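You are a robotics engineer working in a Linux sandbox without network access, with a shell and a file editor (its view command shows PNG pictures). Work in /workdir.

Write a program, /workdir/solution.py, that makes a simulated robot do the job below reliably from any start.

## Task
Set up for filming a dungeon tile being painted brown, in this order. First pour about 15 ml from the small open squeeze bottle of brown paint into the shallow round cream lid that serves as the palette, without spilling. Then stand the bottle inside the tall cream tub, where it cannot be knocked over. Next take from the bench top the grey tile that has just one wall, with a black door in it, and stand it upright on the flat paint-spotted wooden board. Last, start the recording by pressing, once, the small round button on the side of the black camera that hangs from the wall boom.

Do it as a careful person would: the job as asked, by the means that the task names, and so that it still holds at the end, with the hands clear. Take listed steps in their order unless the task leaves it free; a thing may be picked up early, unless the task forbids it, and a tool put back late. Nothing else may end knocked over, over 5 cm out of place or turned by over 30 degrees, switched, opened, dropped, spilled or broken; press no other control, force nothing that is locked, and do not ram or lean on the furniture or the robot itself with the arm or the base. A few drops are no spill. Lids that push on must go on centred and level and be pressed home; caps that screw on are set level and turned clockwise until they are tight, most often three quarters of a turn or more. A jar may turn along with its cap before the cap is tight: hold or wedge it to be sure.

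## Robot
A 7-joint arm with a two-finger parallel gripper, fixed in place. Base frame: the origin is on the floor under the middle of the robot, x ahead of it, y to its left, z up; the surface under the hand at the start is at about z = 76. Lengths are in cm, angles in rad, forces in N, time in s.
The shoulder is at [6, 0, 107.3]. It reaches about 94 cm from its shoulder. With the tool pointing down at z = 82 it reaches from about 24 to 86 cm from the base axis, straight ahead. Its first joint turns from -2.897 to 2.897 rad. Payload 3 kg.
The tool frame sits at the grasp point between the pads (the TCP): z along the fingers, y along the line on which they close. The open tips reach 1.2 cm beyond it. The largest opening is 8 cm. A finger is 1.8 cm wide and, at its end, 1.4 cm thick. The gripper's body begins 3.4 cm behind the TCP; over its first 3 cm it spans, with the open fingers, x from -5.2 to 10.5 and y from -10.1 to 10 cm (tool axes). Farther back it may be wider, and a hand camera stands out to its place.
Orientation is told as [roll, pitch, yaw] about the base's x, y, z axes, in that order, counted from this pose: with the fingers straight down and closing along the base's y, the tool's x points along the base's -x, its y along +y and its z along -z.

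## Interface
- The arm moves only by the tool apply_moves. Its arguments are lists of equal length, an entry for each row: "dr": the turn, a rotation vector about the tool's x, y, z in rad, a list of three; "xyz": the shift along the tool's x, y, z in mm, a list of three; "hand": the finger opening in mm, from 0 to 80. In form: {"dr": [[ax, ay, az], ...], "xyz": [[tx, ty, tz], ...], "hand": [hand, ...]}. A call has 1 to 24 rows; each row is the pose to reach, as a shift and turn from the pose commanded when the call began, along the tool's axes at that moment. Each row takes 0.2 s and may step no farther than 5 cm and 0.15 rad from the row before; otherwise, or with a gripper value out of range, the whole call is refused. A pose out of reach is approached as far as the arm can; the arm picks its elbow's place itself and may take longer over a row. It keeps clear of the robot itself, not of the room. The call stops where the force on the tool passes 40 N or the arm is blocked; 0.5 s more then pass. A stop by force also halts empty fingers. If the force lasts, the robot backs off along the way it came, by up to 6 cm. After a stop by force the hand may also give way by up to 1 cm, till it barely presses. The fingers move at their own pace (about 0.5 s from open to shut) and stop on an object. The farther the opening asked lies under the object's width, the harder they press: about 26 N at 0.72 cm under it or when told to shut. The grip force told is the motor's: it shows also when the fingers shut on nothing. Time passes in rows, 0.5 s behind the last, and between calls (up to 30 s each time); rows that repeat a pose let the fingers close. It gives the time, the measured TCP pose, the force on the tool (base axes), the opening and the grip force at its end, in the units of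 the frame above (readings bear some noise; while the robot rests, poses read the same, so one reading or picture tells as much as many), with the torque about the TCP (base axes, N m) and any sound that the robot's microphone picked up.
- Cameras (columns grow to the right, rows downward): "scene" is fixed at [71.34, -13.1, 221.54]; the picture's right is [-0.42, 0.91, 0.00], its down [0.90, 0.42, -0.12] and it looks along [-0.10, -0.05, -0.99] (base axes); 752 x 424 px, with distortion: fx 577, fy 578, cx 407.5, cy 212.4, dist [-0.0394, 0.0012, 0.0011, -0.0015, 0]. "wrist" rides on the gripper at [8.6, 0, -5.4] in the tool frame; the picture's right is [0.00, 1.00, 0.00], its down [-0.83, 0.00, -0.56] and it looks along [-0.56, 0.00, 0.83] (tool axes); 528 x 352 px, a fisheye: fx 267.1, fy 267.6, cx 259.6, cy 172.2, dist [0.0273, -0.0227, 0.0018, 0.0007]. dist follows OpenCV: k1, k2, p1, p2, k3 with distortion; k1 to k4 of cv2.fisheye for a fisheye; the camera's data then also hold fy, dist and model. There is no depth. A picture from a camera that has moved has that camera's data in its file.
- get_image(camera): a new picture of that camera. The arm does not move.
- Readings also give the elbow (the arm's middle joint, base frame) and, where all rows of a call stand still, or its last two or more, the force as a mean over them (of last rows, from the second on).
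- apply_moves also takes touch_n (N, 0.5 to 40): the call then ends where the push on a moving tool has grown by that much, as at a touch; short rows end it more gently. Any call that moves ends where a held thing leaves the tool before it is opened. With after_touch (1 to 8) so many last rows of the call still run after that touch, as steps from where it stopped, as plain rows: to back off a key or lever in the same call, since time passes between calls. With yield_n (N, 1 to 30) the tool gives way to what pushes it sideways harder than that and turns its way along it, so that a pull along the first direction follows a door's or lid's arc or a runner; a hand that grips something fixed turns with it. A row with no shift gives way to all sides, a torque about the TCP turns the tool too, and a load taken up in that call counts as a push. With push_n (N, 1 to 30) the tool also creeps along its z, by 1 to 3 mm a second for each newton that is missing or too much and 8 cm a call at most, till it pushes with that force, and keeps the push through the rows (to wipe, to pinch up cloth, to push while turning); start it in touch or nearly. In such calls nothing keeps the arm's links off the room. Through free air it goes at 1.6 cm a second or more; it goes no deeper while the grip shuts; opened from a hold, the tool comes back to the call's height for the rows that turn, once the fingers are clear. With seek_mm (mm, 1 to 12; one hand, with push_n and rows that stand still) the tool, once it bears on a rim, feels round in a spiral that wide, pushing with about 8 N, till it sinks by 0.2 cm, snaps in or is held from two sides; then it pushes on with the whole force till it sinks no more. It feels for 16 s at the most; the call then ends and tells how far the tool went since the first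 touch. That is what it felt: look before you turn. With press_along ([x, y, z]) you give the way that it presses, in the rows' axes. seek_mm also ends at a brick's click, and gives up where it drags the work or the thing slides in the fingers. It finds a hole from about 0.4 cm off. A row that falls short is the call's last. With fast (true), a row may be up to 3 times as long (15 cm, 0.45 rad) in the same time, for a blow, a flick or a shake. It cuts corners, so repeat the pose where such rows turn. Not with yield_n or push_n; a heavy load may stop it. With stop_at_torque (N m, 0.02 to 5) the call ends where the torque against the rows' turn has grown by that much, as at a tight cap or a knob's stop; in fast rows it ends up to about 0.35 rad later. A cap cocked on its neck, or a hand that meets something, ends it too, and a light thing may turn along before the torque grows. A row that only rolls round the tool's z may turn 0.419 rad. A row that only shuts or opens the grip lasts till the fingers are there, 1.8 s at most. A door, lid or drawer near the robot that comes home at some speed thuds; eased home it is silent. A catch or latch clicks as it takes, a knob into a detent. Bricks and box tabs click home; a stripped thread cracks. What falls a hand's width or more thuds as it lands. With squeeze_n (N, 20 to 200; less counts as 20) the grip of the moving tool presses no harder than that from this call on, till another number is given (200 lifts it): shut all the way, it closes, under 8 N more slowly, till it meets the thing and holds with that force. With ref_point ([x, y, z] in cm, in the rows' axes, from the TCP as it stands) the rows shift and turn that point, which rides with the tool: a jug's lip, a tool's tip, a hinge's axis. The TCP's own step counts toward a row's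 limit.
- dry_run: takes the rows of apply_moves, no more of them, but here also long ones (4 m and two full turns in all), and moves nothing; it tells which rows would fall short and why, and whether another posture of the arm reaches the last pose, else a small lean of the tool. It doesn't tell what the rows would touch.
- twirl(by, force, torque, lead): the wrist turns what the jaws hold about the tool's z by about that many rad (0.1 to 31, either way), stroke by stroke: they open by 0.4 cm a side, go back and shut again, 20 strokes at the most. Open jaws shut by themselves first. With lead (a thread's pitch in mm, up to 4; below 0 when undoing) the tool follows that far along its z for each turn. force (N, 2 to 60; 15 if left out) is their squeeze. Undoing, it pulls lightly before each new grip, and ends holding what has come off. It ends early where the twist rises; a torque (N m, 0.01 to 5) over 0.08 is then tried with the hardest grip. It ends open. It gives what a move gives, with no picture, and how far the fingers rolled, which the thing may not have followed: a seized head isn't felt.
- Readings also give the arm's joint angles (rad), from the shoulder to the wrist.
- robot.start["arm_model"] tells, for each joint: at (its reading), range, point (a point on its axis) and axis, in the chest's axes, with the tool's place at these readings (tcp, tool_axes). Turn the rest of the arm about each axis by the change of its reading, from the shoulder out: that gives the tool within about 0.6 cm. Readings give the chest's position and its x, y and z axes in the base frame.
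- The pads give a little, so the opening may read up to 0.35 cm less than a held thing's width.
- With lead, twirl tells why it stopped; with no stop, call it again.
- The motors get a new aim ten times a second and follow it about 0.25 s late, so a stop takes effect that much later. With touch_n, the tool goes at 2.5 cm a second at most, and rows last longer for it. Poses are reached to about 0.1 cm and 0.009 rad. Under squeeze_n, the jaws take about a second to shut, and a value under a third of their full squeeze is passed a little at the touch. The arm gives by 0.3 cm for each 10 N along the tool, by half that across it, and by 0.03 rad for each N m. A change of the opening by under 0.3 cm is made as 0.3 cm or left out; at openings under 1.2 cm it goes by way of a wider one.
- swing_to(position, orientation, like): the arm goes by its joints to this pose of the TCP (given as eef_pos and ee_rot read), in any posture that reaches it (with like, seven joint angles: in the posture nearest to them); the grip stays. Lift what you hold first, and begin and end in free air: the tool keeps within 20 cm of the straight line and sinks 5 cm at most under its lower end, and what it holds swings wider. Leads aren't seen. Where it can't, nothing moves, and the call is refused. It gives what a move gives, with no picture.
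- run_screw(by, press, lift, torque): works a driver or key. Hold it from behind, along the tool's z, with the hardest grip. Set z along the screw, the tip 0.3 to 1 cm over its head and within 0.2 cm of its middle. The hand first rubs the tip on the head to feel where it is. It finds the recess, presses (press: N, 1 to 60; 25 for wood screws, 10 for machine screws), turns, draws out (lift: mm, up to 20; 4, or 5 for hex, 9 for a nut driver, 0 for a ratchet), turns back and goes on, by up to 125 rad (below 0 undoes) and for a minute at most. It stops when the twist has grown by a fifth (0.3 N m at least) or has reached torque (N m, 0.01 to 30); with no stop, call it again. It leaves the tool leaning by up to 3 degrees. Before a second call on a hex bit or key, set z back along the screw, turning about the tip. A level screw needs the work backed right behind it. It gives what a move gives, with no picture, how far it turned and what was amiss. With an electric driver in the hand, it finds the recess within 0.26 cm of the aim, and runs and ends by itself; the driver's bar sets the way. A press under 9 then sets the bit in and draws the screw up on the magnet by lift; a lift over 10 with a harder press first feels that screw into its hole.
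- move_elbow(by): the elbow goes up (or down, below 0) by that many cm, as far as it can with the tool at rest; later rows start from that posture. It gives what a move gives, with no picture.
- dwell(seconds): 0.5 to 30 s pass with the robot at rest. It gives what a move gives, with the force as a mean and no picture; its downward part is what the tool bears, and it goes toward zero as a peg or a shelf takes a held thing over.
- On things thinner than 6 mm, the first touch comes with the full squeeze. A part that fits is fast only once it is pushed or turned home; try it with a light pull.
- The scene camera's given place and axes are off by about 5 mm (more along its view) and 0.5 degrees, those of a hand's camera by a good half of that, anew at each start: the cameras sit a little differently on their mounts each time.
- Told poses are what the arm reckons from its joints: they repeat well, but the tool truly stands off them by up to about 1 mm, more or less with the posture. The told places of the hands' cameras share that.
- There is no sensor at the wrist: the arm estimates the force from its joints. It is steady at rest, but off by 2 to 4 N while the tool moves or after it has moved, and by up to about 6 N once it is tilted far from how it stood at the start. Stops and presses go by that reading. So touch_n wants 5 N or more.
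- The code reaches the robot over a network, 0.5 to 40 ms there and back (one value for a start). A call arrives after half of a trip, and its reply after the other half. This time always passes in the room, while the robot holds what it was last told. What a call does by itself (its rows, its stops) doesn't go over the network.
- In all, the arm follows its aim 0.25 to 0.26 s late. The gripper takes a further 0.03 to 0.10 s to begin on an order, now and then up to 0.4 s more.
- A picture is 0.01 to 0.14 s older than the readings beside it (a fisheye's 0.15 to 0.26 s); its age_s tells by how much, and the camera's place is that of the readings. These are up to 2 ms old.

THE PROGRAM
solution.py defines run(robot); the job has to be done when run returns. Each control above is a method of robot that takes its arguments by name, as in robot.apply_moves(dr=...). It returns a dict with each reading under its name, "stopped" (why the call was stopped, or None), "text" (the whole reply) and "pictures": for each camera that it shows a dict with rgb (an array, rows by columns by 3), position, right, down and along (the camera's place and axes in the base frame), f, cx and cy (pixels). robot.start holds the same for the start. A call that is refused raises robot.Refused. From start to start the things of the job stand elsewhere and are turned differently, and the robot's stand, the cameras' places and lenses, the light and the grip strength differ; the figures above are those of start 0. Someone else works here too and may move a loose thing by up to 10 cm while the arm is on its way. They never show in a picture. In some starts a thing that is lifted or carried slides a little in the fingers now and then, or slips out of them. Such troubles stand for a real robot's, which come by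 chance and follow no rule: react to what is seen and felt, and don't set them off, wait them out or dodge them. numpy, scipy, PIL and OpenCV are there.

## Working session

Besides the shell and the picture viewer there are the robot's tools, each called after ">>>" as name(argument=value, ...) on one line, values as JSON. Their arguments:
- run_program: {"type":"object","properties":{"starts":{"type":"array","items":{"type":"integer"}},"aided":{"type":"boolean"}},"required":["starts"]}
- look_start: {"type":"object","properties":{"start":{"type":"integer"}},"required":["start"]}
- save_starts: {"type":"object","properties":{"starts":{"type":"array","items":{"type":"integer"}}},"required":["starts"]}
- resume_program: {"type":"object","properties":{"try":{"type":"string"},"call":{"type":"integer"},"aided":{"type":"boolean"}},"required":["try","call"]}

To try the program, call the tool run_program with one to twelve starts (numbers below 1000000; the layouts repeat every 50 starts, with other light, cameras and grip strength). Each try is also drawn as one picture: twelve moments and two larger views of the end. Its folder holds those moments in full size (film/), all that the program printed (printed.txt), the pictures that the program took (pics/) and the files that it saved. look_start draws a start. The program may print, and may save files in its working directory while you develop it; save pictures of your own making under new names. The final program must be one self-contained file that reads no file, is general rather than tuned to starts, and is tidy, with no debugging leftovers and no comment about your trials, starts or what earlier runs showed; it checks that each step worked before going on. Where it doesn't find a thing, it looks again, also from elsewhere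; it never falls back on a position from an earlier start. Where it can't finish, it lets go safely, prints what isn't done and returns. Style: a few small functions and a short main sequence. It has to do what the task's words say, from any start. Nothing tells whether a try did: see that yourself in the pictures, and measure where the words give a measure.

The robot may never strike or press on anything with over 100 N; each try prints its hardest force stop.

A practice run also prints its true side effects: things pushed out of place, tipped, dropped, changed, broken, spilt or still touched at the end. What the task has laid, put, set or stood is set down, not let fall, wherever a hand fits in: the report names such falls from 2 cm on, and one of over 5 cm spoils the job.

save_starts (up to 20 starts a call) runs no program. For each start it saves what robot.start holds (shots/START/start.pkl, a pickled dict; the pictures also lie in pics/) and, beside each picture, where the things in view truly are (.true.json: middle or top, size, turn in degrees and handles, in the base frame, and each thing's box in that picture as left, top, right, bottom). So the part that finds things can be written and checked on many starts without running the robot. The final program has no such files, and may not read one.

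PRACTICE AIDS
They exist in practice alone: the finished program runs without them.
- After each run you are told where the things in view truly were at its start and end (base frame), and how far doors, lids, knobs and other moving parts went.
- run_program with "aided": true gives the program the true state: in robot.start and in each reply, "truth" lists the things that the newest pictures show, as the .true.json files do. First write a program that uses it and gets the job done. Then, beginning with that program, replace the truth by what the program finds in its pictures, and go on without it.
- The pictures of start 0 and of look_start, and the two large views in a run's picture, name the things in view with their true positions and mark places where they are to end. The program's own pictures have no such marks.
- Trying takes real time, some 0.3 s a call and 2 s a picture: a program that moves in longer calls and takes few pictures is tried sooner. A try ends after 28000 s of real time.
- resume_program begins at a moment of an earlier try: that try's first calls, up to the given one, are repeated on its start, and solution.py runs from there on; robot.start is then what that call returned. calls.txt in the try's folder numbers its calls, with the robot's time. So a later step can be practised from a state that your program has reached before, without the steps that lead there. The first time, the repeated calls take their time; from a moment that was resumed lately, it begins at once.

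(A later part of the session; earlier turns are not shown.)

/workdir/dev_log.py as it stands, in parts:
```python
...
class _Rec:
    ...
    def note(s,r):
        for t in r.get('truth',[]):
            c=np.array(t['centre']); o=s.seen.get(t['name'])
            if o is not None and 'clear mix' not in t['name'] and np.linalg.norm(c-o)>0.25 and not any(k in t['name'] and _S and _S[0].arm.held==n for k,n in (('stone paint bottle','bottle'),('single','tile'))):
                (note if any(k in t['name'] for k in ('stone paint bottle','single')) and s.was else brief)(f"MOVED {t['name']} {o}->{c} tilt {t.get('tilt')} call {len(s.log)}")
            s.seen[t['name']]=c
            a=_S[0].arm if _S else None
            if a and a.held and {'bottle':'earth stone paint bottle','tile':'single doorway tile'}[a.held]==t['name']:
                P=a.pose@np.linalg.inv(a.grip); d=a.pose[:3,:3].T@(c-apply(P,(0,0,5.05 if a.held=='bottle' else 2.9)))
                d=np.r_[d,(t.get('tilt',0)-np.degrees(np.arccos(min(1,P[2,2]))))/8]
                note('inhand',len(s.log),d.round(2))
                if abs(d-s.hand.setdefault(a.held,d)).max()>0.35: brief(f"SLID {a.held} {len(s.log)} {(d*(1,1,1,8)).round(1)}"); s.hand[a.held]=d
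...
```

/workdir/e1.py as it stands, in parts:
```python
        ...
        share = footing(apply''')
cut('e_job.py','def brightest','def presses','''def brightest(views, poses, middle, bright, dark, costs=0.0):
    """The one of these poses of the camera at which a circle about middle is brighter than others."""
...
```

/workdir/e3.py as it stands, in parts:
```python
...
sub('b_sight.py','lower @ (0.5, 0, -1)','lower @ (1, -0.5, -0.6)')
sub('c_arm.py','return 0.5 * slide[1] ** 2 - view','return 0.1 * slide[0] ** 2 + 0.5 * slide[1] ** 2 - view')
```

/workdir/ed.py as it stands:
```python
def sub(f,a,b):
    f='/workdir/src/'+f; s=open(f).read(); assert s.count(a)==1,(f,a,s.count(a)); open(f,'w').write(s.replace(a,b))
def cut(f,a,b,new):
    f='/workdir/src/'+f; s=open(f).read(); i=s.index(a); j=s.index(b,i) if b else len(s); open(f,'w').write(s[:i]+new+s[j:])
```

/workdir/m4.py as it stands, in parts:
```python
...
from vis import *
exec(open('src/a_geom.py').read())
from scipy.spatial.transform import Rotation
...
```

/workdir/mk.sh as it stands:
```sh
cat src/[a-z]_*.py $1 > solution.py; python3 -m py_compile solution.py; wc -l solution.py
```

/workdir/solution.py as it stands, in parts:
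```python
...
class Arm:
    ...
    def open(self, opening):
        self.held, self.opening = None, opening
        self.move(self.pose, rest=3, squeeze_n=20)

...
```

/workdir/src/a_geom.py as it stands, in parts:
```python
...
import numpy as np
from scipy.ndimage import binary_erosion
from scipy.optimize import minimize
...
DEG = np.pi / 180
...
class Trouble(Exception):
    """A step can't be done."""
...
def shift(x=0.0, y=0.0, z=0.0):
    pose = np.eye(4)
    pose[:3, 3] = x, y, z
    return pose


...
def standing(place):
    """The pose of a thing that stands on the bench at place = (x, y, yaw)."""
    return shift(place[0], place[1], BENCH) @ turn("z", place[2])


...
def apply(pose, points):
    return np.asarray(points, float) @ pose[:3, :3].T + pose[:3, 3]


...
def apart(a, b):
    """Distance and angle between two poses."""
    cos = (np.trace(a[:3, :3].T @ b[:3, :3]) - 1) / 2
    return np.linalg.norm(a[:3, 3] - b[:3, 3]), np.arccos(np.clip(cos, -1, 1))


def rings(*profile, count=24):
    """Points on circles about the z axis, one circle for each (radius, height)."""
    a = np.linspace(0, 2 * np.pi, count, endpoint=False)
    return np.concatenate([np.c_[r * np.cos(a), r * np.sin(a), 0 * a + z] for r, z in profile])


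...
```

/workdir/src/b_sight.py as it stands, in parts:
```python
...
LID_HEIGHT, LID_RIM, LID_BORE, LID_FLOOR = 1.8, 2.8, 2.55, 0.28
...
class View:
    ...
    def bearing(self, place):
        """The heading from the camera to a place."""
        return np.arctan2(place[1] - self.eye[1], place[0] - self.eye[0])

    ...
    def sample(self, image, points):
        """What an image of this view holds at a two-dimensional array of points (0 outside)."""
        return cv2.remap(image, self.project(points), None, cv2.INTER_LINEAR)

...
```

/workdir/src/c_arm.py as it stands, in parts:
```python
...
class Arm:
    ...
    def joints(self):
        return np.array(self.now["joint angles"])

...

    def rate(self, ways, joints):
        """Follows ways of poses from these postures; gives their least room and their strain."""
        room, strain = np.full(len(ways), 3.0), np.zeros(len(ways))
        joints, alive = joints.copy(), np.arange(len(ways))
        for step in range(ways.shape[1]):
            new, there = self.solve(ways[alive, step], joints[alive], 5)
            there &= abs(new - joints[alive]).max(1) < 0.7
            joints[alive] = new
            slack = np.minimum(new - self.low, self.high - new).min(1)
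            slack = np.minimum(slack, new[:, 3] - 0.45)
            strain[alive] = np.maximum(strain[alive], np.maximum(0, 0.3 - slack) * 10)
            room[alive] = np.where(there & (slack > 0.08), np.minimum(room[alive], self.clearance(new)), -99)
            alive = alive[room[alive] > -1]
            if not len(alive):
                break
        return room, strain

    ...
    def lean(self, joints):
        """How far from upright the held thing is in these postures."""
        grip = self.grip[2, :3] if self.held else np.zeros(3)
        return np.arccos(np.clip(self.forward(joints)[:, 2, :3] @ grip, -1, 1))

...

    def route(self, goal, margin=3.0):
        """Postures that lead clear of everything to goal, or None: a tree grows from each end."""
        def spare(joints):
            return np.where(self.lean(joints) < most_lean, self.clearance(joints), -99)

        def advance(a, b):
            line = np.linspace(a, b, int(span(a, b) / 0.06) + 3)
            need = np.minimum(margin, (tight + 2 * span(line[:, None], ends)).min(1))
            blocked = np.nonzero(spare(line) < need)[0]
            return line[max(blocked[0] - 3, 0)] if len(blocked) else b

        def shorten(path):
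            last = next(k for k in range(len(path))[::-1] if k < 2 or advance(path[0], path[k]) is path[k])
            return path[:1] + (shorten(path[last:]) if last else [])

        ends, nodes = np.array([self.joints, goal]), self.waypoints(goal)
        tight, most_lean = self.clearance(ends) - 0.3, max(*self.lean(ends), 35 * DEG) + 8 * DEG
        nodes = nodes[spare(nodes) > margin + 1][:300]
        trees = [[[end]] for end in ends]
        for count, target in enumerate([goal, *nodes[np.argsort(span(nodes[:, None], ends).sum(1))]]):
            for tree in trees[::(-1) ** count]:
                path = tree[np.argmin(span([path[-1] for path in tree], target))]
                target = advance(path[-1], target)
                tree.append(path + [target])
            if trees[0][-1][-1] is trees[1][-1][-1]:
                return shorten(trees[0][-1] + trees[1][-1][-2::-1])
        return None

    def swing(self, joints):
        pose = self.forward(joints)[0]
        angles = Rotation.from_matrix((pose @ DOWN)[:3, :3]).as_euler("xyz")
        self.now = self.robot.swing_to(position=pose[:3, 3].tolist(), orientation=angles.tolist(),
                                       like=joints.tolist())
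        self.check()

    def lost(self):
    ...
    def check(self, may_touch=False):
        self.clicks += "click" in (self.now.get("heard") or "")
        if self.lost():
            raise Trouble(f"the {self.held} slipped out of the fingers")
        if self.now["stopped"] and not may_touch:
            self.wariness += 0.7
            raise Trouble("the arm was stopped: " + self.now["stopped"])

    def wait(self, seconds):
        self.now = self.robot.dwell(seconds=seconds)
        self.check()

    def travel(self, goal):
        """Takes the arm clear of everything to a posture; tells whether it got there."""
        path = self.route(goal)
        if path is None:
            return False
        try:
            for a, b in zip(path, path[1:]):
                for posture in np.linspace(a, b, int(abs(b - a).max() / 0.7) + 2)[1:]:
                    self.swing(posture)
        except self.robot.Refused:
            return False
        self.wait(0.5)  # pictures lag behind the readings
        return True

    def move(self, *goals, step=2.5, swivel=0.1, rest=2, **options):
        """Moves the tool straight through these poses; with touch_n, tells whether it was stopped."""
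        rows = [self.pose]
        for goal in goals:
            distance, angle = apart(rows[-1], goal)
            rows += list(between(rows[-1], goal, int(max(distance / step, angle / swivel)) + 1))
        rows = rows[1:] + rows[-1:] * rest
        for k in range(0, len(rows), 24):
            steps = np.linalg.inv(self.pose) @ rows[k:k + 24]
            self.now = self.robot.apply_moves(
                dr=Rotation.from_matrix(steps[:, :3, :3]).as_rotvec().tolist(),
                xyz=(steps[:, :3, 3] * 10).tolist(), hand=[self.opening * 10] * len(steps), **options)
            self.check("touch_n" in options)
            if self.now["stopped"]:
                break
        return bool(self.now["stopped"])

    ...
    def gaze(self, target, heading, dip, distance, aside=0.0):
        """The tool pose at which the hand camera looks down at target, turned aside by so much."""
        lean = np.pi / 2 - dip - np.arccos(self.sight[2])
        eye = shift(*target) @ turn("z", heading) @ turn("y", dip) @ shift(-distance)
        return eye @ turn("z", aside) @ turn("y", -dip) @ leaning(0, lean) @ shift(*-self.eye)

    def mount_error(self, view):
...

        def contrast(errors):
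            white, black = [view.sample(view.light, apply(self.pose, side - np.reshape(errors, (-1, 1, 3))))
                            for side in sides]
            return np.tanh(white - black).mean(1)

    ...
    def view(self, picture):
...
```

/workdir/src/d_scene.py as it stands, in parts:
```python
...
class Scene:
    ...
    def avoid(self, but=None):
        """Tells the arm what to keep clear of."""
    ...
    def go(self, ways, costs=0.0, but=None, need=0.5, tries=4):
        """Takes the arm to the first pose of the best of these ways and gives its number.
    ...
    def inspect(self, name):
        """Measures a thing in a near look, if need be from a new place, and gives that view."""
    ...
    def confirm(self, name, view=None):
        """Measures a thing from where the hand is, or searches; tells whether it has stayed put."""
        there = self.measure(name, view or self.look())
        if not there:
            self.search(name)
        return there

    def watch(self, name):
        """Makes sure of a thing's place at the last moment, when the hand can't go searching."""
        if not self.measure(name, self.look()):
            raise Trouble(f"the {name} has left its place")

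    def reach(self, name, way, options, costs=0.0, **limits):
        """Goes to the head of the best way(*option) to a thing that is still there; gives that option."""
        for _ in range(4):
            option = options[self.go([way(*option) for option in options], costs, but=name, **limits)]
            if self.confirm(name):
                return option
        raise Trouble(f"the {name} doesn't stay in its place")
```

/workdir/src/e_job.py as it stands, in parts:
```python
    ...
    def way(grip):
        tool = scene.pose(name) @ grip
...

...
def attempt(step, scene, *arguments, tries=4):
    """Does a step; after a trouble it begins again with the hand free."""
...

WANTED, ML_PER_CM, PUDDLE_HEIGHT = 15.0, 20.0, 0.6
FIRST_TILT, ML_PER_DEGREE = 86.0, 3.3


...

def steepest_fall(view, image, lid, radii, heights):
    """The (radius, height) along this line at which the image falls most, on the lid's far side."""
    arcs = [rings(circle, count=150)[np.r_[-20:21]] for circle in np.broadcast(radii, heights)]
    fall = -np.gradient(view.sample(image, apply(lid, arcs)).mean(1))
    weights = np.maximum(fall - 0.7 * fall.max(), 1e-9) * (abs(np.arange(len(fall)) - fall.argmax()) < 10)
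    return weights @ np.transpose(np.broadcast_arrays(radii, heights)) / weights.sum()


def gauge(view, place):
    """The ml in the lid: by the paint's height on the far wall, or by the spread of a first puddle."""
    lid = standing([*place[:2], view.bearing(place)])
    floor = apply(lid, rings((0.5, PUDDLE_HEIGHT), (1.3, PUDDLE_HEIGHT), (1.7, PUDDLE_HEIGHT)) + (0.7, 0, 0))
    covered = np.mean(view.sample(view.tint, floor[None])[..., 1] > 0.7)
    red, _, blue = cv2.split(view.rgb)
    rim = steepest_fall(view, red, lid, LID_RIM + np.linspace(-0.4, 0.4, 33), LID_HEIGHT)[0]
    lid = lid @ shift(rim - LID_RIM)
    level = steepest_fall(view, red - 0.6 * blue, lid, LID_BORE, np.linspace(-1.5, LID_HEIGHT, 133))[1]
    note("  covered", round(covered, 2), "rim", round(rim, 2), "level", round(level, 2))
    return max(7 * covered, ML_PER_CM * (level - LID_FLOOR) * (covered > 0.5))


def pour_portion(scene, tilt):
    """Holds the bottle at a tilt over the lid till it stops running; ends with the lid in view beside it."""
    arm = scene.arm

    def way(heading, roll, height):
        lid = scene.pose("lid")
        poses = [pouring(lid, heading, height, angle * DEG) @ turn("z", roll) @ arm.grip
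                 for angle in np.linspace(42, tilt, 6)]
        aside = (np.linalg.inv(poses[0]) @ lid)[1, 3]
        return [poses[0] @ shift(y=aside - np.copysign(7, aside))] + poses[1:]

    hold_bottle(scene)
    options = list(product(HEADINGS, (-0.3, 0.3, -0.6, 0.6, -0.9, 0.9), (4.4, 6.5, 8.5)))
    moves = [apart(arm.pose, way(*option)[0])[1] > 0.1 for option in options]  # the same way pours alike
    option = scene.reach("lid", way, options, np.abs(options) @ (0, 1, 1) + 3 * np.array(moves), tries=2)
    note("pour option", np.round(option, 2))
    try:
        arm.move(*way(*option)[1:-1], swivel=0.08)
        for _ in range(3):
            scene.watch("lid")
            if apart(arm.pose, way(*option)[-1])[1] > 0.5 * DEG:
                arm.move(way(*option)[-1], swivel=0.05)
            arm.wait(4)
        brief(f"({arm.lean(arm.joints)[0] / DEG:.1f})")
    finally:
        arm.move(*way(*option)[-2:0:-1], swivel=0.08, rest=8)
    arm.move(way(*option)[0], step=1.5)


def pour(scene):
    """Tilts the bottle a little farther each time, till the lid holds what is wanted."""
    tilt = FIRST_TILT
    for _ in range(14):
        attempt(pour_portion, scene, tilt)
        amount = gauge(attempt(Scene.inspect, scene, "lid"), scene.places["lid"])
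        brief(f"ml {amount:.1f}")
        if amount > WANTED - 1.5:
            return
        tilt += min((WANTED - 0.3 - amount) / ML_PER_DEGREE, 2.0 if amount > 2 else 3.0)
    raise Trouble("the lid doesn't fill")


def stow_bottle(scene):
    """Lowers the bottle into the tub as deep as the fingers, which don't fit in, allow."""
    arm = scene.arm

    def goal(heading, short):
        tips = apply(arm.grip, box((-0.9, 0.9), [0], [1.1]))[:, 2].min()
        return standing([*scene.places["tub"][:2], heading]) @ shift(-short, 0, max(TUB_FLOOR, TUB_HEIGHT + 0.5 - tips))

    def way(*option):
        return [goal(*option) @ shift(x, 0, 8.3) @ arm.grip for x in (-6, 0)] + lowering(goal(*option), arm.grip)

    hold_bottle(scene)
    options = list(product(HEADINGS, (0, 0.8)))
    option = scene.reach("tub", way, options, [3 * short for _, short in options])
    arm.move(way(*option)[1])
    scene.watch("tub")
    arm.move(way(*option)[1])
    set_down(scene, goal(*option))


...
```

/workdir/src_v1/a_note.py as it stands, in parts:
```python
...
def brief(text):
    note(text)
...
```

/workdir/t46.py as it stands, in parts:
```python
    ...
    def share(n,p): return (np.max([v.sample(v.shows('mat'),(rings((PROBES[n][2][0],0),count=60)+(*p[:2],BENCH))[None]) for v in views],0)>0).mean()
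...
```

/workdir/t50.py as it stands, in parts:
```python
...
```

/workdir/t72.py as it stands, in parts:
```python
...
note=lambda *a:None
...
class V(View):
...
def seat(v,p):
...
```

View /workdir/v/a.png

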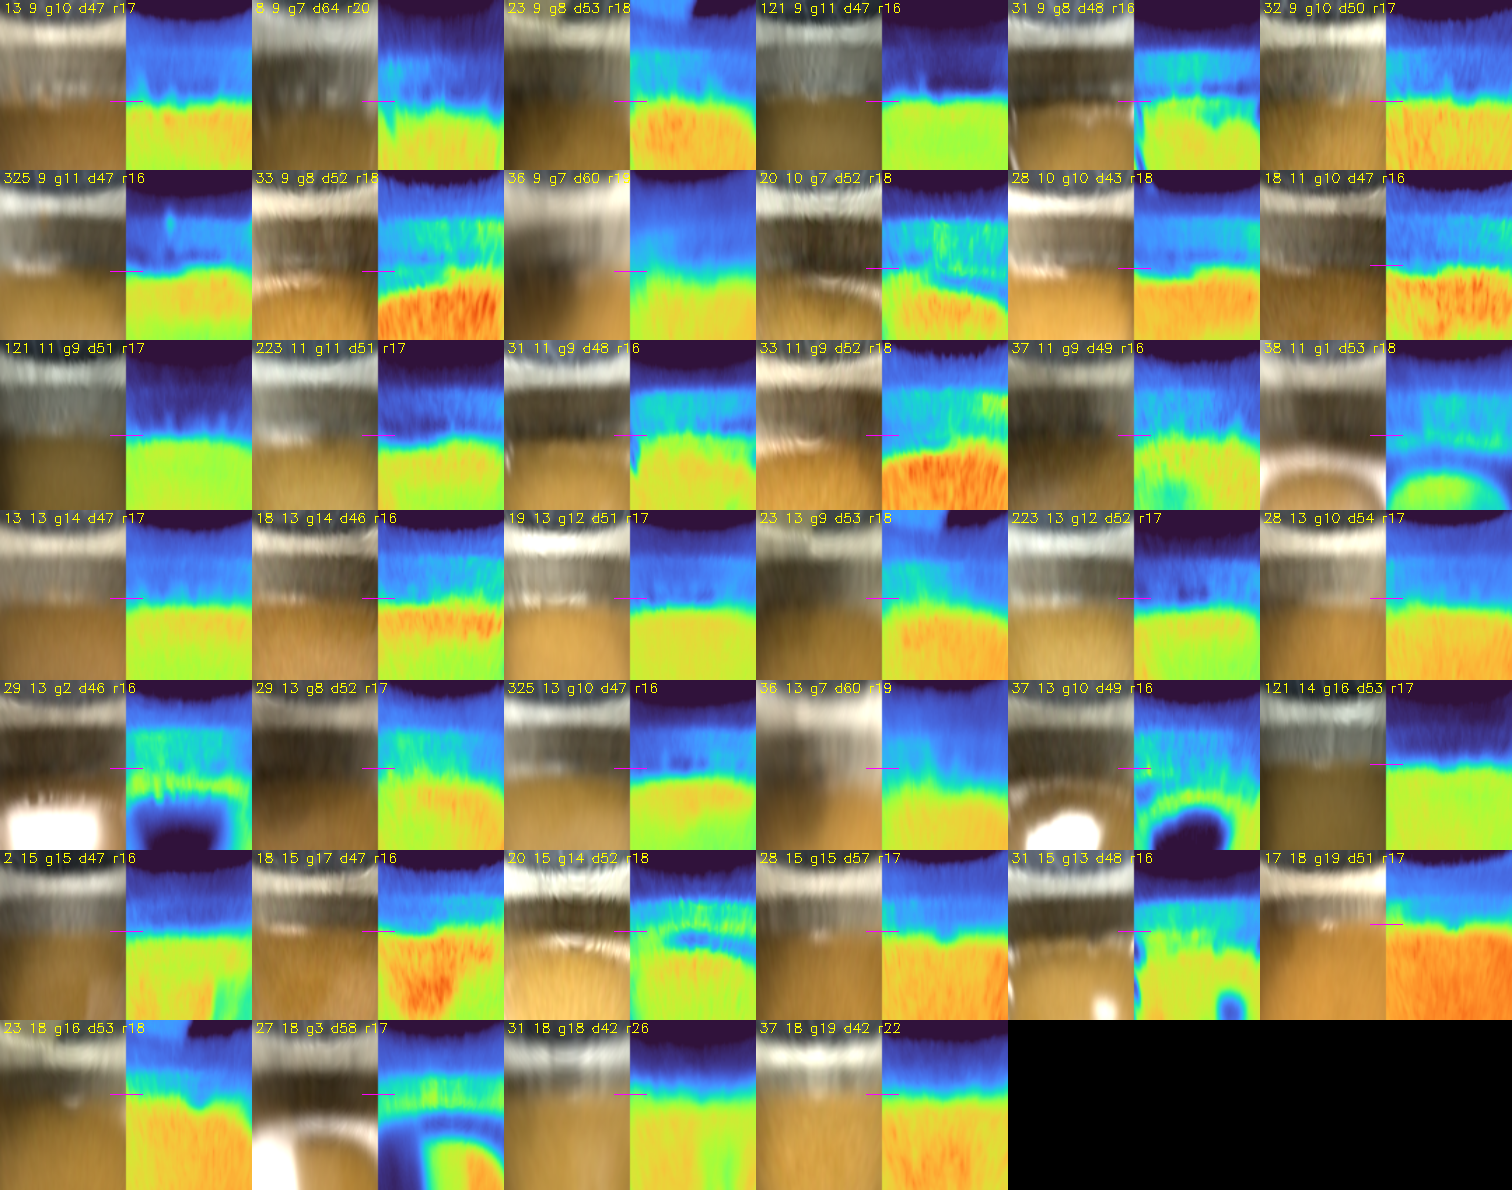

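```bash
cd /workdir; export OMP_NUM_THREADS=1 OPENBLAS_NUM_THREADS=1
cat > t73.py <<'E'
from t72 import *
def edge(v,lid,img,half=20,q=50):
    z=np.linspace(-0.5,1.7,111)
    S=v.sample(img,apply(lid,[rings((LID_BORE,h),count=150)[np.r_[-half:half+1]] for h in z]))
    p=np.percentile(S,q,axis=1) if q else S.mean(1)
    fall=-np.gradient(cv2.GaussianBlur(p[:,None].astype(np.float32),(0,0),2)[:,0]); k=fall.argmax()
    w=np.maximum(fall-0.6*fall.max(),1e-9)*(abs(np.arange(len(z))-k)<12)
    h=w@z/w.sum()
    return h,np.interp(h-0.3,z,p)-np.interp(h+0.25,z,p),np.interp(h+0.25,z,p)
S=sorted([e for e in L if 8<e['ml']<22],key=lambda e:e['ml'])
R=[]
for e in S:
    v=V(e); lid=seat(v,e['place']); d=np.r_[e['place'][:2],77]-v.eye
    h,c,wall=edge(v,lid,v.tint[...,1].copy(),20,0); h2,c2,_=edge(v,lid,v.tint[...,1].copy(),20,75)
    R.append((e['ml'],20*(h-LID_FLOOR),20*(h2-LID_FLOOR),c,wall,np.degrees(np.arcsin(-d[2]/np.linalg.norm(d))),np.linalg.norm(d)))
R=np.array(R)
for lo,hi in((0,0.3),(0.3,0.45),(0.45,0.55),(0.55,2)):
    m=(R[:,3]>lo)&(R[:,3]<=hi); print('contrast',lo,hi,m.sum(),'err',(R[m,1]-R[m,0]).mean().round(1),(R[m,1]-R[m,0]).std().round(1),(R[m,2]-R[m,0]).mean().round(1),(R[m,2]-R[m,0]).std().round(1))
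    print('   ',' '.join(f'{r[0]:.0f}:{r[1]:.1f}@{r[5]:.0f}' for r in R[m]))
m=R[:,3]>0.45; A=np.c_[np.ones(m.sum()),R[m,0],R[m,5]-50,R[m,6]-17]; c=np.linalg.lstsq(A,R[m,1],rcond=None)[0]; print(c.round(2),(A@c-R[m,1]).std())
E
python3 t73.py
```

```text
contrast 0 0.3 4 err 6.4 8.1 6.4 7.9
    13:24.9@52 13:26.2@46 13:5.8@49 18:25.3@49
contrast 0.3 0.45 11 err -2.1 7.4 1.3 9.4
    9:10.1@48 10:1.4@52 11:11.0@48 11:-2.6@53 13:9.3@52 13:6.2@60 15:8.5@52 15:25.6@48 18:7.8@52 18:23.9@58 18:25.1@48
contrast 0.45 0.55 14 err -3.6 2.8 -0.2 3.3
    9:5.5@64 9:2.9@52 9:7.1@60 9:3.0@52 11:3.7@52 11:9.7@53 11:10.1@49 13:9.7@53 13:5.0@52 15:12.8@64 15:6.9@52 15:12.5@48 18:15.1@53 22:23.1@61
contrast 0.55 2 51 err -1.3 1.6 -0.8 1.7
    9:8.0@47 9:8.1@46 9:8.6@48 9:8.6@53 9:9.6@48 9:9.7@47 9:10.0@43 9:8.3@43 9:9.1@50 9:10.3@43 9:8.6@47 9:9.5@42 9:8.8@53 10:8.1@57 10:7.6@43 11:9.0@47 11:8.8@47 11:9.9@51 11:10.8@42 11:8.1@51 11:8.8@43 11:5.2@52 11:9.6@53 11:9.6@42 11:9.2@52 13:10.7@47 13:10.9@51 13:11.2@46 13:10.4@47 13:9.8@51 13:10.7@47 13:9.6@48 13:9.5@52 13:10.0@54 13:10.5@43 13:8.9@42 13:9.0@42 13:9.9@47 13:9.8@42 13:9.6@42 14:14.1@53 14:15.0@42 15:14.5@47 15:15.2@47 15:13.6@57 15:12.6@43 15:12.9@43 18:17.1@51 18:17.2@47 18:17.8@42 18:17.3@42
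[-1.22  0.95 -0.09 -0.13] 2.076499277561143
```

```bash
cd /workdir; export OMP_NUM_THREADS=1 OPENBLAS_NUM_THREADS=1
cat > t74.py <<'E'
from t72 import *
def gauge2(view,place,q,half=20):
    lid=standing([*place[:2],view.bearing(place)])
    def profile(image,radii,heights):
        return view.sample(image,apply(lid,[rings(c,count=150)[np.r_[-half:half+1]] for c in np.broadcast(radii,heights)]))
    def fall(p,x):
        f=-np.gradient(cv2.GaussianBlur(p,(0,0),2).ravel()); w=np.maximum(f-0.6*f.max(),1e-9)*(abs(np.arange(len(f))-f.argmax())<12)
        return w@x/w.sum()
    r=np.linspace(-0.4,0.4,33); lid=lid@shift(fall(profile(view.rgb[...,0].copy(),LID_RIM+r,LID_HEIGHT).mean(1),r))
    z=np.linspace(-0.3,1.6,96); S=profile(view.tint[...,1].copy(),LID_BORE,z); p=np.percentile(S,q,axis=1) if q else S.mean(1)
    h=fall(p,z); c=np.interp(h-0.3,z,p)-np.interp(h+0.25,z,p)
    floor=apply(lid,rings((0.5,0.6),(1.3,0.6),(1.7,0.6))+(0.6,0,0))[None]
    wet=(view.sample(view.tint,floor)[...,1]>0.7)|(view.sample(view.rgb,floor).min(2)>200)
    return 20*(h-LID_FLOOR),c,wet.mean()
for q in (0,65):
  R=np.array([(e['ml'],*gauge2(V(e),e['place'],q),e['side']) for e in L]); R=R[np.argsort(R[:,0])]
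  print('q',q)
  for lo,hi in((0,7.5),(7.5,13.5),(13.5,40)):
    m=(R[:,0]>lo)&(R[:,0]<=hi); 
    if lo==0:
        if q==0: print('  ',' '.join(f'{r[0]:.0f}:{r[1]:.0f}/{r[2]:.2f}/{r[3]:.1f}' for r in R[m]))
    else: print('  ',' '.join(f'{r[0]:.0f}:{r[1]:.0f}/{r[2]*100:.0f}'+(f'/{r[3]:.1f}' if r[3]<0.9 else '') for r in R[m][np.argsort(-R[m,2])]))
E
python3 t74.py
```

```text
q 0
   1:25/0.02/0.2 1:9/0.05/0.1 1:9/0.02/0.2 1:25/0.04/0.0 2:8/0.28/0.7 2:25/0.02/0.3 2:-7/0.22/0.5 2:8/0.06/0.5 2:-9/0.15/0.6 2:24/0.06/0.3 2:25/0.03/0.5 2:10/0.02/0.3 3:-9/0.14/0.6 3:-9/0.26/0.6 4:9/0.02/0.6 4:-8/0.37/0.6 4:9/0.06/0.4 4:-10/0.13/0.6 4:-10/0.06/0.6 4:25/0.07/0.7 4:8/0.38/0.8 4:10/0.02/0.3 4:9/0.07/0.6 4:-10/0.05/0.5 4:7/0.33/0.8 4:7/0.15/0.4 5:9/0.20/0.5 5:-10/0.08/0.4 5:9/0.31/0.7 5:8/0.67/1.0 5:9/0.67/0.8 5:8/0.63/0.8 5:6/0.42/0.8 5:8/0.29/0.5 5:-9/0.18/0.7 5:8/0.58/0.9 5:10/0.41/0.8 5:9/0.10/0.4 5:4/0.25/0.9 5:9/0.62/1.0 5:9/0.34/0.8 5:24/0.06/0.5 6:8/0.66/1.0 6:10/0.70/1.0 7:8/0.45/0.8 7:9/0.30/0.7 7:9/0.46/0.9 7:10/0.69/1.0 7:6/0.62/1.0 7:9/0.68/1.0 7:6/0.46/0.9 7:8/0.67/1.0 7:9/0.71/1.0
   9:10/73 11:9/73 10:8/70 9:8/70 9:10/69 11:9/69 9:9/68 9:10/68 11:8/68 9:9/67 9:9/67 9:8/66 11:10/66 9:8/66 13:10/65 9:10/65 13:11/64 13:10/64 11:10/64 11:9/64 13:10/63 13:10/62 13:9/62 11:9/62 10:8/62 13:10/62 9:10/62 13:10/62 11:11/61 13:11/61 13:10/61 9:9/61 13:11/60 11:10/60 13:9/59 9:9/58 13:11/58 13:10/58 13:11/58 11:5/57 13:5/53 9:6/53 13:10/51 11:10/49 11:4/49 9:3/47 9:3/46 9:7/46 11:10/45 13:6/45 10:1/45 11:11/42 13:9/41 11:-3/39/0.6 9:10/35 13:24/18/0.8 13:11/10/0.4 13:6/6/0.7
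   31:19/69 18:17/68 14:15/67 14:14/66 18:17/65 15:15/64 18:17/64 15:15/64 15:13/62 15:14/61 15:13/59 18:18/58 18:15/53 32:24/53 32:14/52/0.8 15:13/52 31:7/48/0.7 22:23/47 15:13/47 15:7/46 15:8/42 18:8/41 18:23/35/0.8 18:24/31 15:25/26/0.9 18:25/23/0.6 33:25/9 33:25/9 33:25/8 33:25/7
q 65
   9:10/73 11:10/71 10:10/70 9:10/70 9:9/70 11:9/69 9:10/68 9:10/67 9:10/66 11:9/66 9:11/66 11:9/65 9:9/65 11:10/65 11:10/64 13:10/64 11:10/64 13:10/64 9:8/64 9:9/64 9:9/64 13:9/63 10:9/63 13:10/63 13:11/62 13:10/61 13:10/61 11:11/61 13:10/61 13:12/60 11:10/60 9:10/58 13:9/58 13:9/58 13:10/57 13:11/57 13:10/57 9:9/57 13:12/56 9:9/56 11:7/54 9:5/54 9:8/50 11:7/49 9:8/49 11:10/49 13:10/47 11:10/47 11:-2/45/0.6 13:7/45 10:4/43 11:11/41 13:8/41 9:10/40 13:9/39 13:24/20/0.8 13:6/14/0.7 13:25/11/0.4
   18:18/71 31:19/69 14:16/68 14:14/66 18:18/65 18:18/65 15:15/64 15:14/63 15:13/63 15:17/61 15:16/60 18:2/60/0.8 18:18/59 32:14/56/0.8 22:23/54 15:17/53 32:24/53 31:7/52/0.7 18:17/50 15:14/50 18:24/46 15:8/44 18:24/40/0.6 15:9/39 18:8/32 15:25/27/0.9 33:25/8 33:25/8 33:25/8 33:25/6
```

```bash
cd /workdir; export OMP_NUM_THREADS=1 OPENBLAS_NUM_THREADS=1
python3 - <<'E'
from ed import *
sub('e_job.py','''WANTED, ML_PER_CM, PUDDLE_HEIGHT = 15.0, 20.0, 0.6
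FIRST_TILT, ML_PER_DEGREE = 86.0, 3.3
''','''ML_PER_CM, PUDDLE_HEIGHT, FLOOR_ML = 20.0, 0.6, 7.5  # FLOOR_ML just covers the lid's floor
ENOUGH = 12.0  # the thick paint heaps up in the middle: its edge reads this once about 14 ml are in
FIRST_TILT, LEAST_STEP, ML_PER_DEGREE = 86.8, 1.2, 2.3
''')
cut('e_job.py','def steepest_fall','def pour_portion','''def steepest_fall(view, image, lid, radii, heights):
    """The (radius, height) on this line at which the image falls most on the lid's far side, and by how much."""
    line = np.transpose(np.broadcast_arrays(radii, heights))
    values = view.sample(image, apply(lid, [rings(circle, count=150)[np.r_[-20:21]] for circle in line])).mean(1)
    fall = -np.gradient(gaussian_filter1d(values, 2))
    steps = np.arange(len(line)) - fall.argmax()
    weights = np.maximum(fall - 0.6 * fall.max(), 1e-9) * (abs(steps) < 12)
    return *(weights @ line / weights.sum()), np.ptp(np.interp((-15, 12), steps, values))


def gauge(view, place):
    """How clear the paint's edge is on the lid's far wall, the ml by its height, and the floor's wet share."""
    lid = standing([*place[:2], view.bearing(place)])
    warmth = view.tint[..., 1].copy()
    wet = np.float32((warmth > 0.7) | (view.rgb.min(2) > 200))
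    floor = rings((0.5, PUDDLE_HEIGHT), (1.3, PUDDLE_HEIGHT), (1.7, PUDDLE_HEIGHT)) + (0.6, 0, 0)
    rim = steepest_fall(view, view.rgb[..., 0].copy(), lid, LID_RIM + np.linspace(-0.4, 0.4, 33), LID_HEIGHT)[0]
    _, level, clear = steepest_fall(view, warmth, lid @ shift(rim - LID_RIM), LID_BORE, np.linspace(-0.3, 1.6, 96))
    return clear, ML_PER_CM * (level - LID_FLOOR), view.sample(wet, apply(lid, floor)[None]).mean()


def lid_content(scene, expected):
    """The ml in the lid. Against the light the wall takes the paint's colour, so it looks from more sides."""
    readings = []
    while len(readings) < 3 and max(readings, default=[0])[0] < 0.57:
        if readings:
            scene.gaze("lid", (17, 21, 26), heading)
        view = scene.inspect("lid")
        heading = view.bearing(scene.places["lid"])
        readings.append(gauge(view, scene.places["lid"]))
    brief("ml " + " ".join(f"{a:.1f}/{c * 100:.0f}" + (f"/{w:.1f}" if w < 0.9 else "") for c, a, w in readings))
    clear, amount, _ = max(readings)
    wet = max(share for _, _, share in readings)
    return FLOOR_ML * wet if wet < 0.75 else amount if clear > 0.5 else max(FLOOR_ML, expected)


''')
cut('e_job.py','''    note("pour option"''','def stow_bottle','''    note("pour option", np.round(option, 2))
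    poses = way(*option)
    try:
        arm.move(*poses[1:-1], swivel=0.08)
        for _ in range(3):
            scene.watch("lid")
            if not scene.passable(way(*option)[-1:], "lid"):
                raise Trouble("the bottle has slid too far in the fingers")
            if apart(arm.pose, way(*option)[-1])[1] > 0.5 * DEG:
                arm.move(way(*option)[-1], swivel=0.05)
            arm.wait(4)
        brief(f"({arm.lean(arm.joints)[0] / DEG:.1f})")
    finally:
        arm.move(*poses[-2:0:-1], swivel=0.08, rest=8)
    arm.move(poses[0], step=1.5)


def pour(scene):
    """Tilts the bottle a little farther each time, till the lid holds about 15 ml."""
    tilt, amount = FIRST_TILT, 0.0
    while tilt < 115:
        attempt(pour_portion, scene, tilt)
        amount = attempt(lid_content, scene, amount)
        if amount > ENOUGH:
            return
        step = LEAST_STEP + max(0, FLOOR_ML - 1 - amount) / ML_PER_DEGREE
        tilt, amount = tilt + step, amount + step * ML_PER_DEGREE
    raise Trouble("the lid doesn't fill")


''')
sub('a_geom.py','import binary_erosion','import binary_erosion, gaussian_filter1d')
cut('d_scene.py','    def reach(self',None,'''    def passable(self, poses, but):
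        """Whether the arm, as it stands and holds its load, still has room to go through these poses."""
        self.avoid(but)
        room, _ = self.arm.rate(np.array([poses]), self.arm.joints[None], limit=0.055)
        self.avoid()
        if room[0] <= -0.7: brief(f"impassable {but} {room[0]:.1f}")
        return room[0] > -0.7

    def reach(self, name, way, options, costs=0.0, **limits):
        """Goes to the head of the best way(*option) to a thing that is still there; gives that option."""
        for _ in range(5):
            option = options[self.go([way(*option) for option in options], costs, but=name, **limits)]
            if self.confirm(name) and self.passable(way(*option), name):
                return option
        raise Trouble(f"the {name} doesn't stay in its place")
''')
sub('c_arm.py','''    def rate(self, ways, joints):
        """Follows ways of poses from these postures; gives their least room and their strain."""''','''    def rate(self, ways, joints, limit=0.08):
        """Follows ways of poses from these postures, limit short of the joints' ends; gives room and strain."""''')
sub('c_arm.py','(slack > 0.08)','(slack > limit)')
cut('c_arm.py','    def travel(self','    def move(self','''    def travel(self, goal):
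        """Takes the arm clear of everything to a posture; tells whether it got there."""
        path = self.route(goal, 3 + self.wariness)
        if path is None:
            return False
        for a, b in zip(path, path[1:]):
            for posture in np.linspace(a, b, int(abs(b - a).max() / 0.7) + 2)[1:]:
                before = self.joints
                try:
                    self.swing(posture)
                except self.robot.Refused:
                    return False
                if self.now["stopped"]:
                    self.swing(before)
                    self.wariness += 1
                    raise Trouble("the arm met something on its way")
                self.check()
        self.wait(0.5)  # pictures lag behind the readings
        return True

''')
sub('c_arm.py','''                                       like=joints.tolist())
        self.check()
''','''                                       like=joints.tolist())
''')
sub('c_arm.py','def route(self, goal, margin=3.0):','def route(self, goal, margin):')
E
cat > t75.py <<'E'
from t72 import *
R=np.array([(e['ml'],*gauge(V(e),e['place'])) for e in L]); R=R[np.argsort(-R[:,1])]
for lo,hi in((0,7.5),(7.5,13.5),(13.5,40)):
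    m=(R[:,0]>lo)&(R[:,0]<=hi)&(R[:,1]>0.45); print('  ',' '.join(f'{r[0]:.0f}:{r[2]:.0f}/{r[1]*100:.0f}'+(f'/{r[3]:.1f}' if r[3]<0.9 else '') for r in R[m]))
E
python3 t75.py; python3 t50.py 0 | tail -30
```

```text
   7:9/71 6:10/70 7:10/69 7:9/67 7:8/67 5:8/66 5:9/66/0.8 6:8/66 5:8/63/0.8 5:9/61 5:8/57/0.9 7:6/55 7:9/46/0.9 7:6/46
   9:10/73 11:9/73 9:8/70 9:10/69 11:9/68 9:10/68 9:9/68 11:8/67 9:9/67 9:9/66 10:8/66 9:8/66 13:10/65 9:8/65 11:10/65 9:10/64 13:10/64 13:11/64 11:10/63 11:9/63 13:10/62 9:10/62 13:10/62 13:10/61 13:9/61 10:8/61 13:11/61 11:11/61 13:10/61 9:9/61 13:10/60 11:9/60 13:11/59 11:10/59 13:9/58 9:9/58 13:11/57 13:11/57 13:10/57 11:5/56 9:6/52 13:5/52 13:10/50 11:10/49 11:4/47 9:3/46 9:7/45
   31:19/67 18:17/67 14:15/66 14:14/65 18:17/64 15:15/63 18:17/63 15:15/62 15:13/62 15:14/60 15:13/57 18:18/56 18:15/52 32:24/52 32:14/52/0.7 15:13/50 31:7/47/0.7 22:23/47 15:7/46 15:13/46
8 first | true q0.49 v93 a188 e107 err [0.4 0. ] 0 | rival q q0.39 v47 a89 e52 | rival v q0.33 v50 a136 e71
8 all | true q0.53 v221 a413 e249 err [-0.   0.4] -2 | rival q q0.29 v53 a81 e68 | rival v q0.29 v70 a166 e76
10 first | true q0.64 v94 a145 e97 err [-0.2 -0.4] 6 | rival q q0.21 v19 a65 e28 | rival v q0.21 v19 a65 e28
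10 all | true q0.62 v175 a280 e194 err [-0.1 -0.4] 4 | rival q q0.01 v1 a11 e2 | rival v q0.01 v1 a11 e2
12 first | true q0.56 v116 a204 e121 err [ 0.  -0.4] -4 | rival q q0.18 v28 a132 e45 | rival v q0.18 v28 a132 e45
12 all | true q0.55 v243 a443 e260 err [ 0.  -0.4] -4 | rival q q0.03 v10 a310 e48 | rival v q0.03 v10 a310 e48
14 first? | true q0.58 v69 a101 e71 err [0. 0.] 0 | rival q q0.12 v9 a41 e16 | rival v q0.12 v9 a41 e16
14 all? | true q0.64 v153 a238 e166 err [0. 0.] 0 | rival q q0.34 v48 a99 e52 | rival v q0.34 v48 a99 e52
16 first | true q0.64 v136 a208 e144 err [-0.4 -0.8] -1 | rival q q0.20 v21 a52 e21 | rival v q0.20 v21 a52 e21
16 all | true q0.60 v286 a472 e320 err [-0.4 -0.8] -1 | rival q q-0.23 v-90 a348 e-77 | rival v q-0.23 v-90 a348 e-77
18 first? | true q0.60 v108 a151 e121 err [0. 0.] 0 | rival q q0.43 v63 a103 e72 | rival v q0.43 v63 a103 e72
18 all? | true q0.61 v268 a413 e298 err [0. 0.] 0 | rival q q0.37 v129 a282 e151 | rival v q0.37 v129 a282 e151
20 first | true q0.57 v116 a202 e121 err [-0.9  0.2] -1 | rival q q0.39 v47 a74 e59 | rival v q0.37 v47 a73 e59
20 all | true q0.51 v216 a419 e225 err [-0.8  0.1] -1 | rival q q0.16 v52 a286 e63 | rival v q0.16 v52 a286 e63
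22 first | true q0.43 v93 a214 e99 err [-0.5 -0. ] -2 | rival q q0.42 v63 a95 e75 | rival v q0.42 v63 a95 e75
22 all | true q0.38 v173 a433 e190 err [-0. -0.] 0 | rival q q0.31 v97 a234 e143 | rival v q0.31 v97 a234 e143
24 first | true q0.50 v87 a171 e92 err [-0.2  0.1] 0 | rival q q0.29 v33 a87 e61 | rival v q0.29 v33 a87 e61
24 all | true q0.52 v183 a351 e193 err [-0.3  0.2] 0 | rival q q0.05 v10 a83 e12 | rival v q0.05 v10 a83 e12
26 first | true q0.42 v54 a121 e75 err [0.9 0.4] -19 | rival q q-0.22 v-22 a79 e-20 | rival v q-0.22 v-22 a79 e-20
26 all | true q0.70 v195 a278 e204 err [-0.5 -0.4] -2 | rival q q0.19 v24 a59 e34 | rival v q0.19 v24 a59 e34
28 first? | true q0.48 v87 a180 e93 err [0. 0.] 0 | rival q q0.23 v36 a144 e43 | rival v q0.23 v36 a144 e43
28 all? | true q0.45 v174 a366 e185 err [0. 0.] 0 | rival q q0.21 v73 a308 e91 | rival v q0.21 v73 a308 e91
30 first | true q0.71 v130 a179 e135 err [-0.   0.4] 1 | rival q q0.12 v11 a51 e13 | rival v q0.12 v11 a51 e13
30 all | true q0.68 v202 a295 e220 err [0.2 0.4] 3 | rival q q0.11 v11 a21 e12 | rival v q0.11 v11 a21 e12
32 first? | true q0.56 v102 a178 e119 err [0. 0.] 0 | rival q q0.44 v62 a121 e77 | rival v q0.44 v62 a121 e77
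32 all? | true q0.61 v207 a338 e228 err [0. 0.] 0 | rival q q0.32 v92 a258 e118 | rival v q0.32 v92 a258 e118
36 first | true q0.68 v152 a221 e153 err [0.1 0.4] -1 | rival q q0.06 v9 a113 e21 | rival v q0.06 v9 a113 e21
36 all | true q0.64 v290 a452 e299 err [0.1 0.3] -1 | rival q q0.04 v15 a270 e42 | rival v q0.04 v15 a270 e42
38 first? | true q0.50 v45 a74 e51 err [0. 0.] 0 | rival q q0.53 v43 a64 e43 | rival v q0.53 v43 a64 e43
38 all? | true q0.30 v48 a155 e74 err [0. 0.] 0 | rival q q0.29 v29 a73 e37 | rival v q0.29 v29 a73 e37
```

```bash
cd /workdir; python3 - <<'E'
s=open('dev_log.py').read()
s=s.replace("            s.seen[t['name']]=c\n","            s.seen[t['name']]=c\n            if 'earth stone' in t['name']: _T[0]=t.get('tilt')\n")
s=s.replace("_S=[]\n","_S=[]; _T=[None]; _brief=brief\ndef brief(t): _brief(t[:-1]+f'/{_T[0]})' if t[0]=='(' else t)\n")
open('dev_log.py','w').write(s)
E
sh mk.sh dev_log.py; python3 -c "import ast;ast.parse(open('solution.py').read())"
```

```text
1345 solution.py
```

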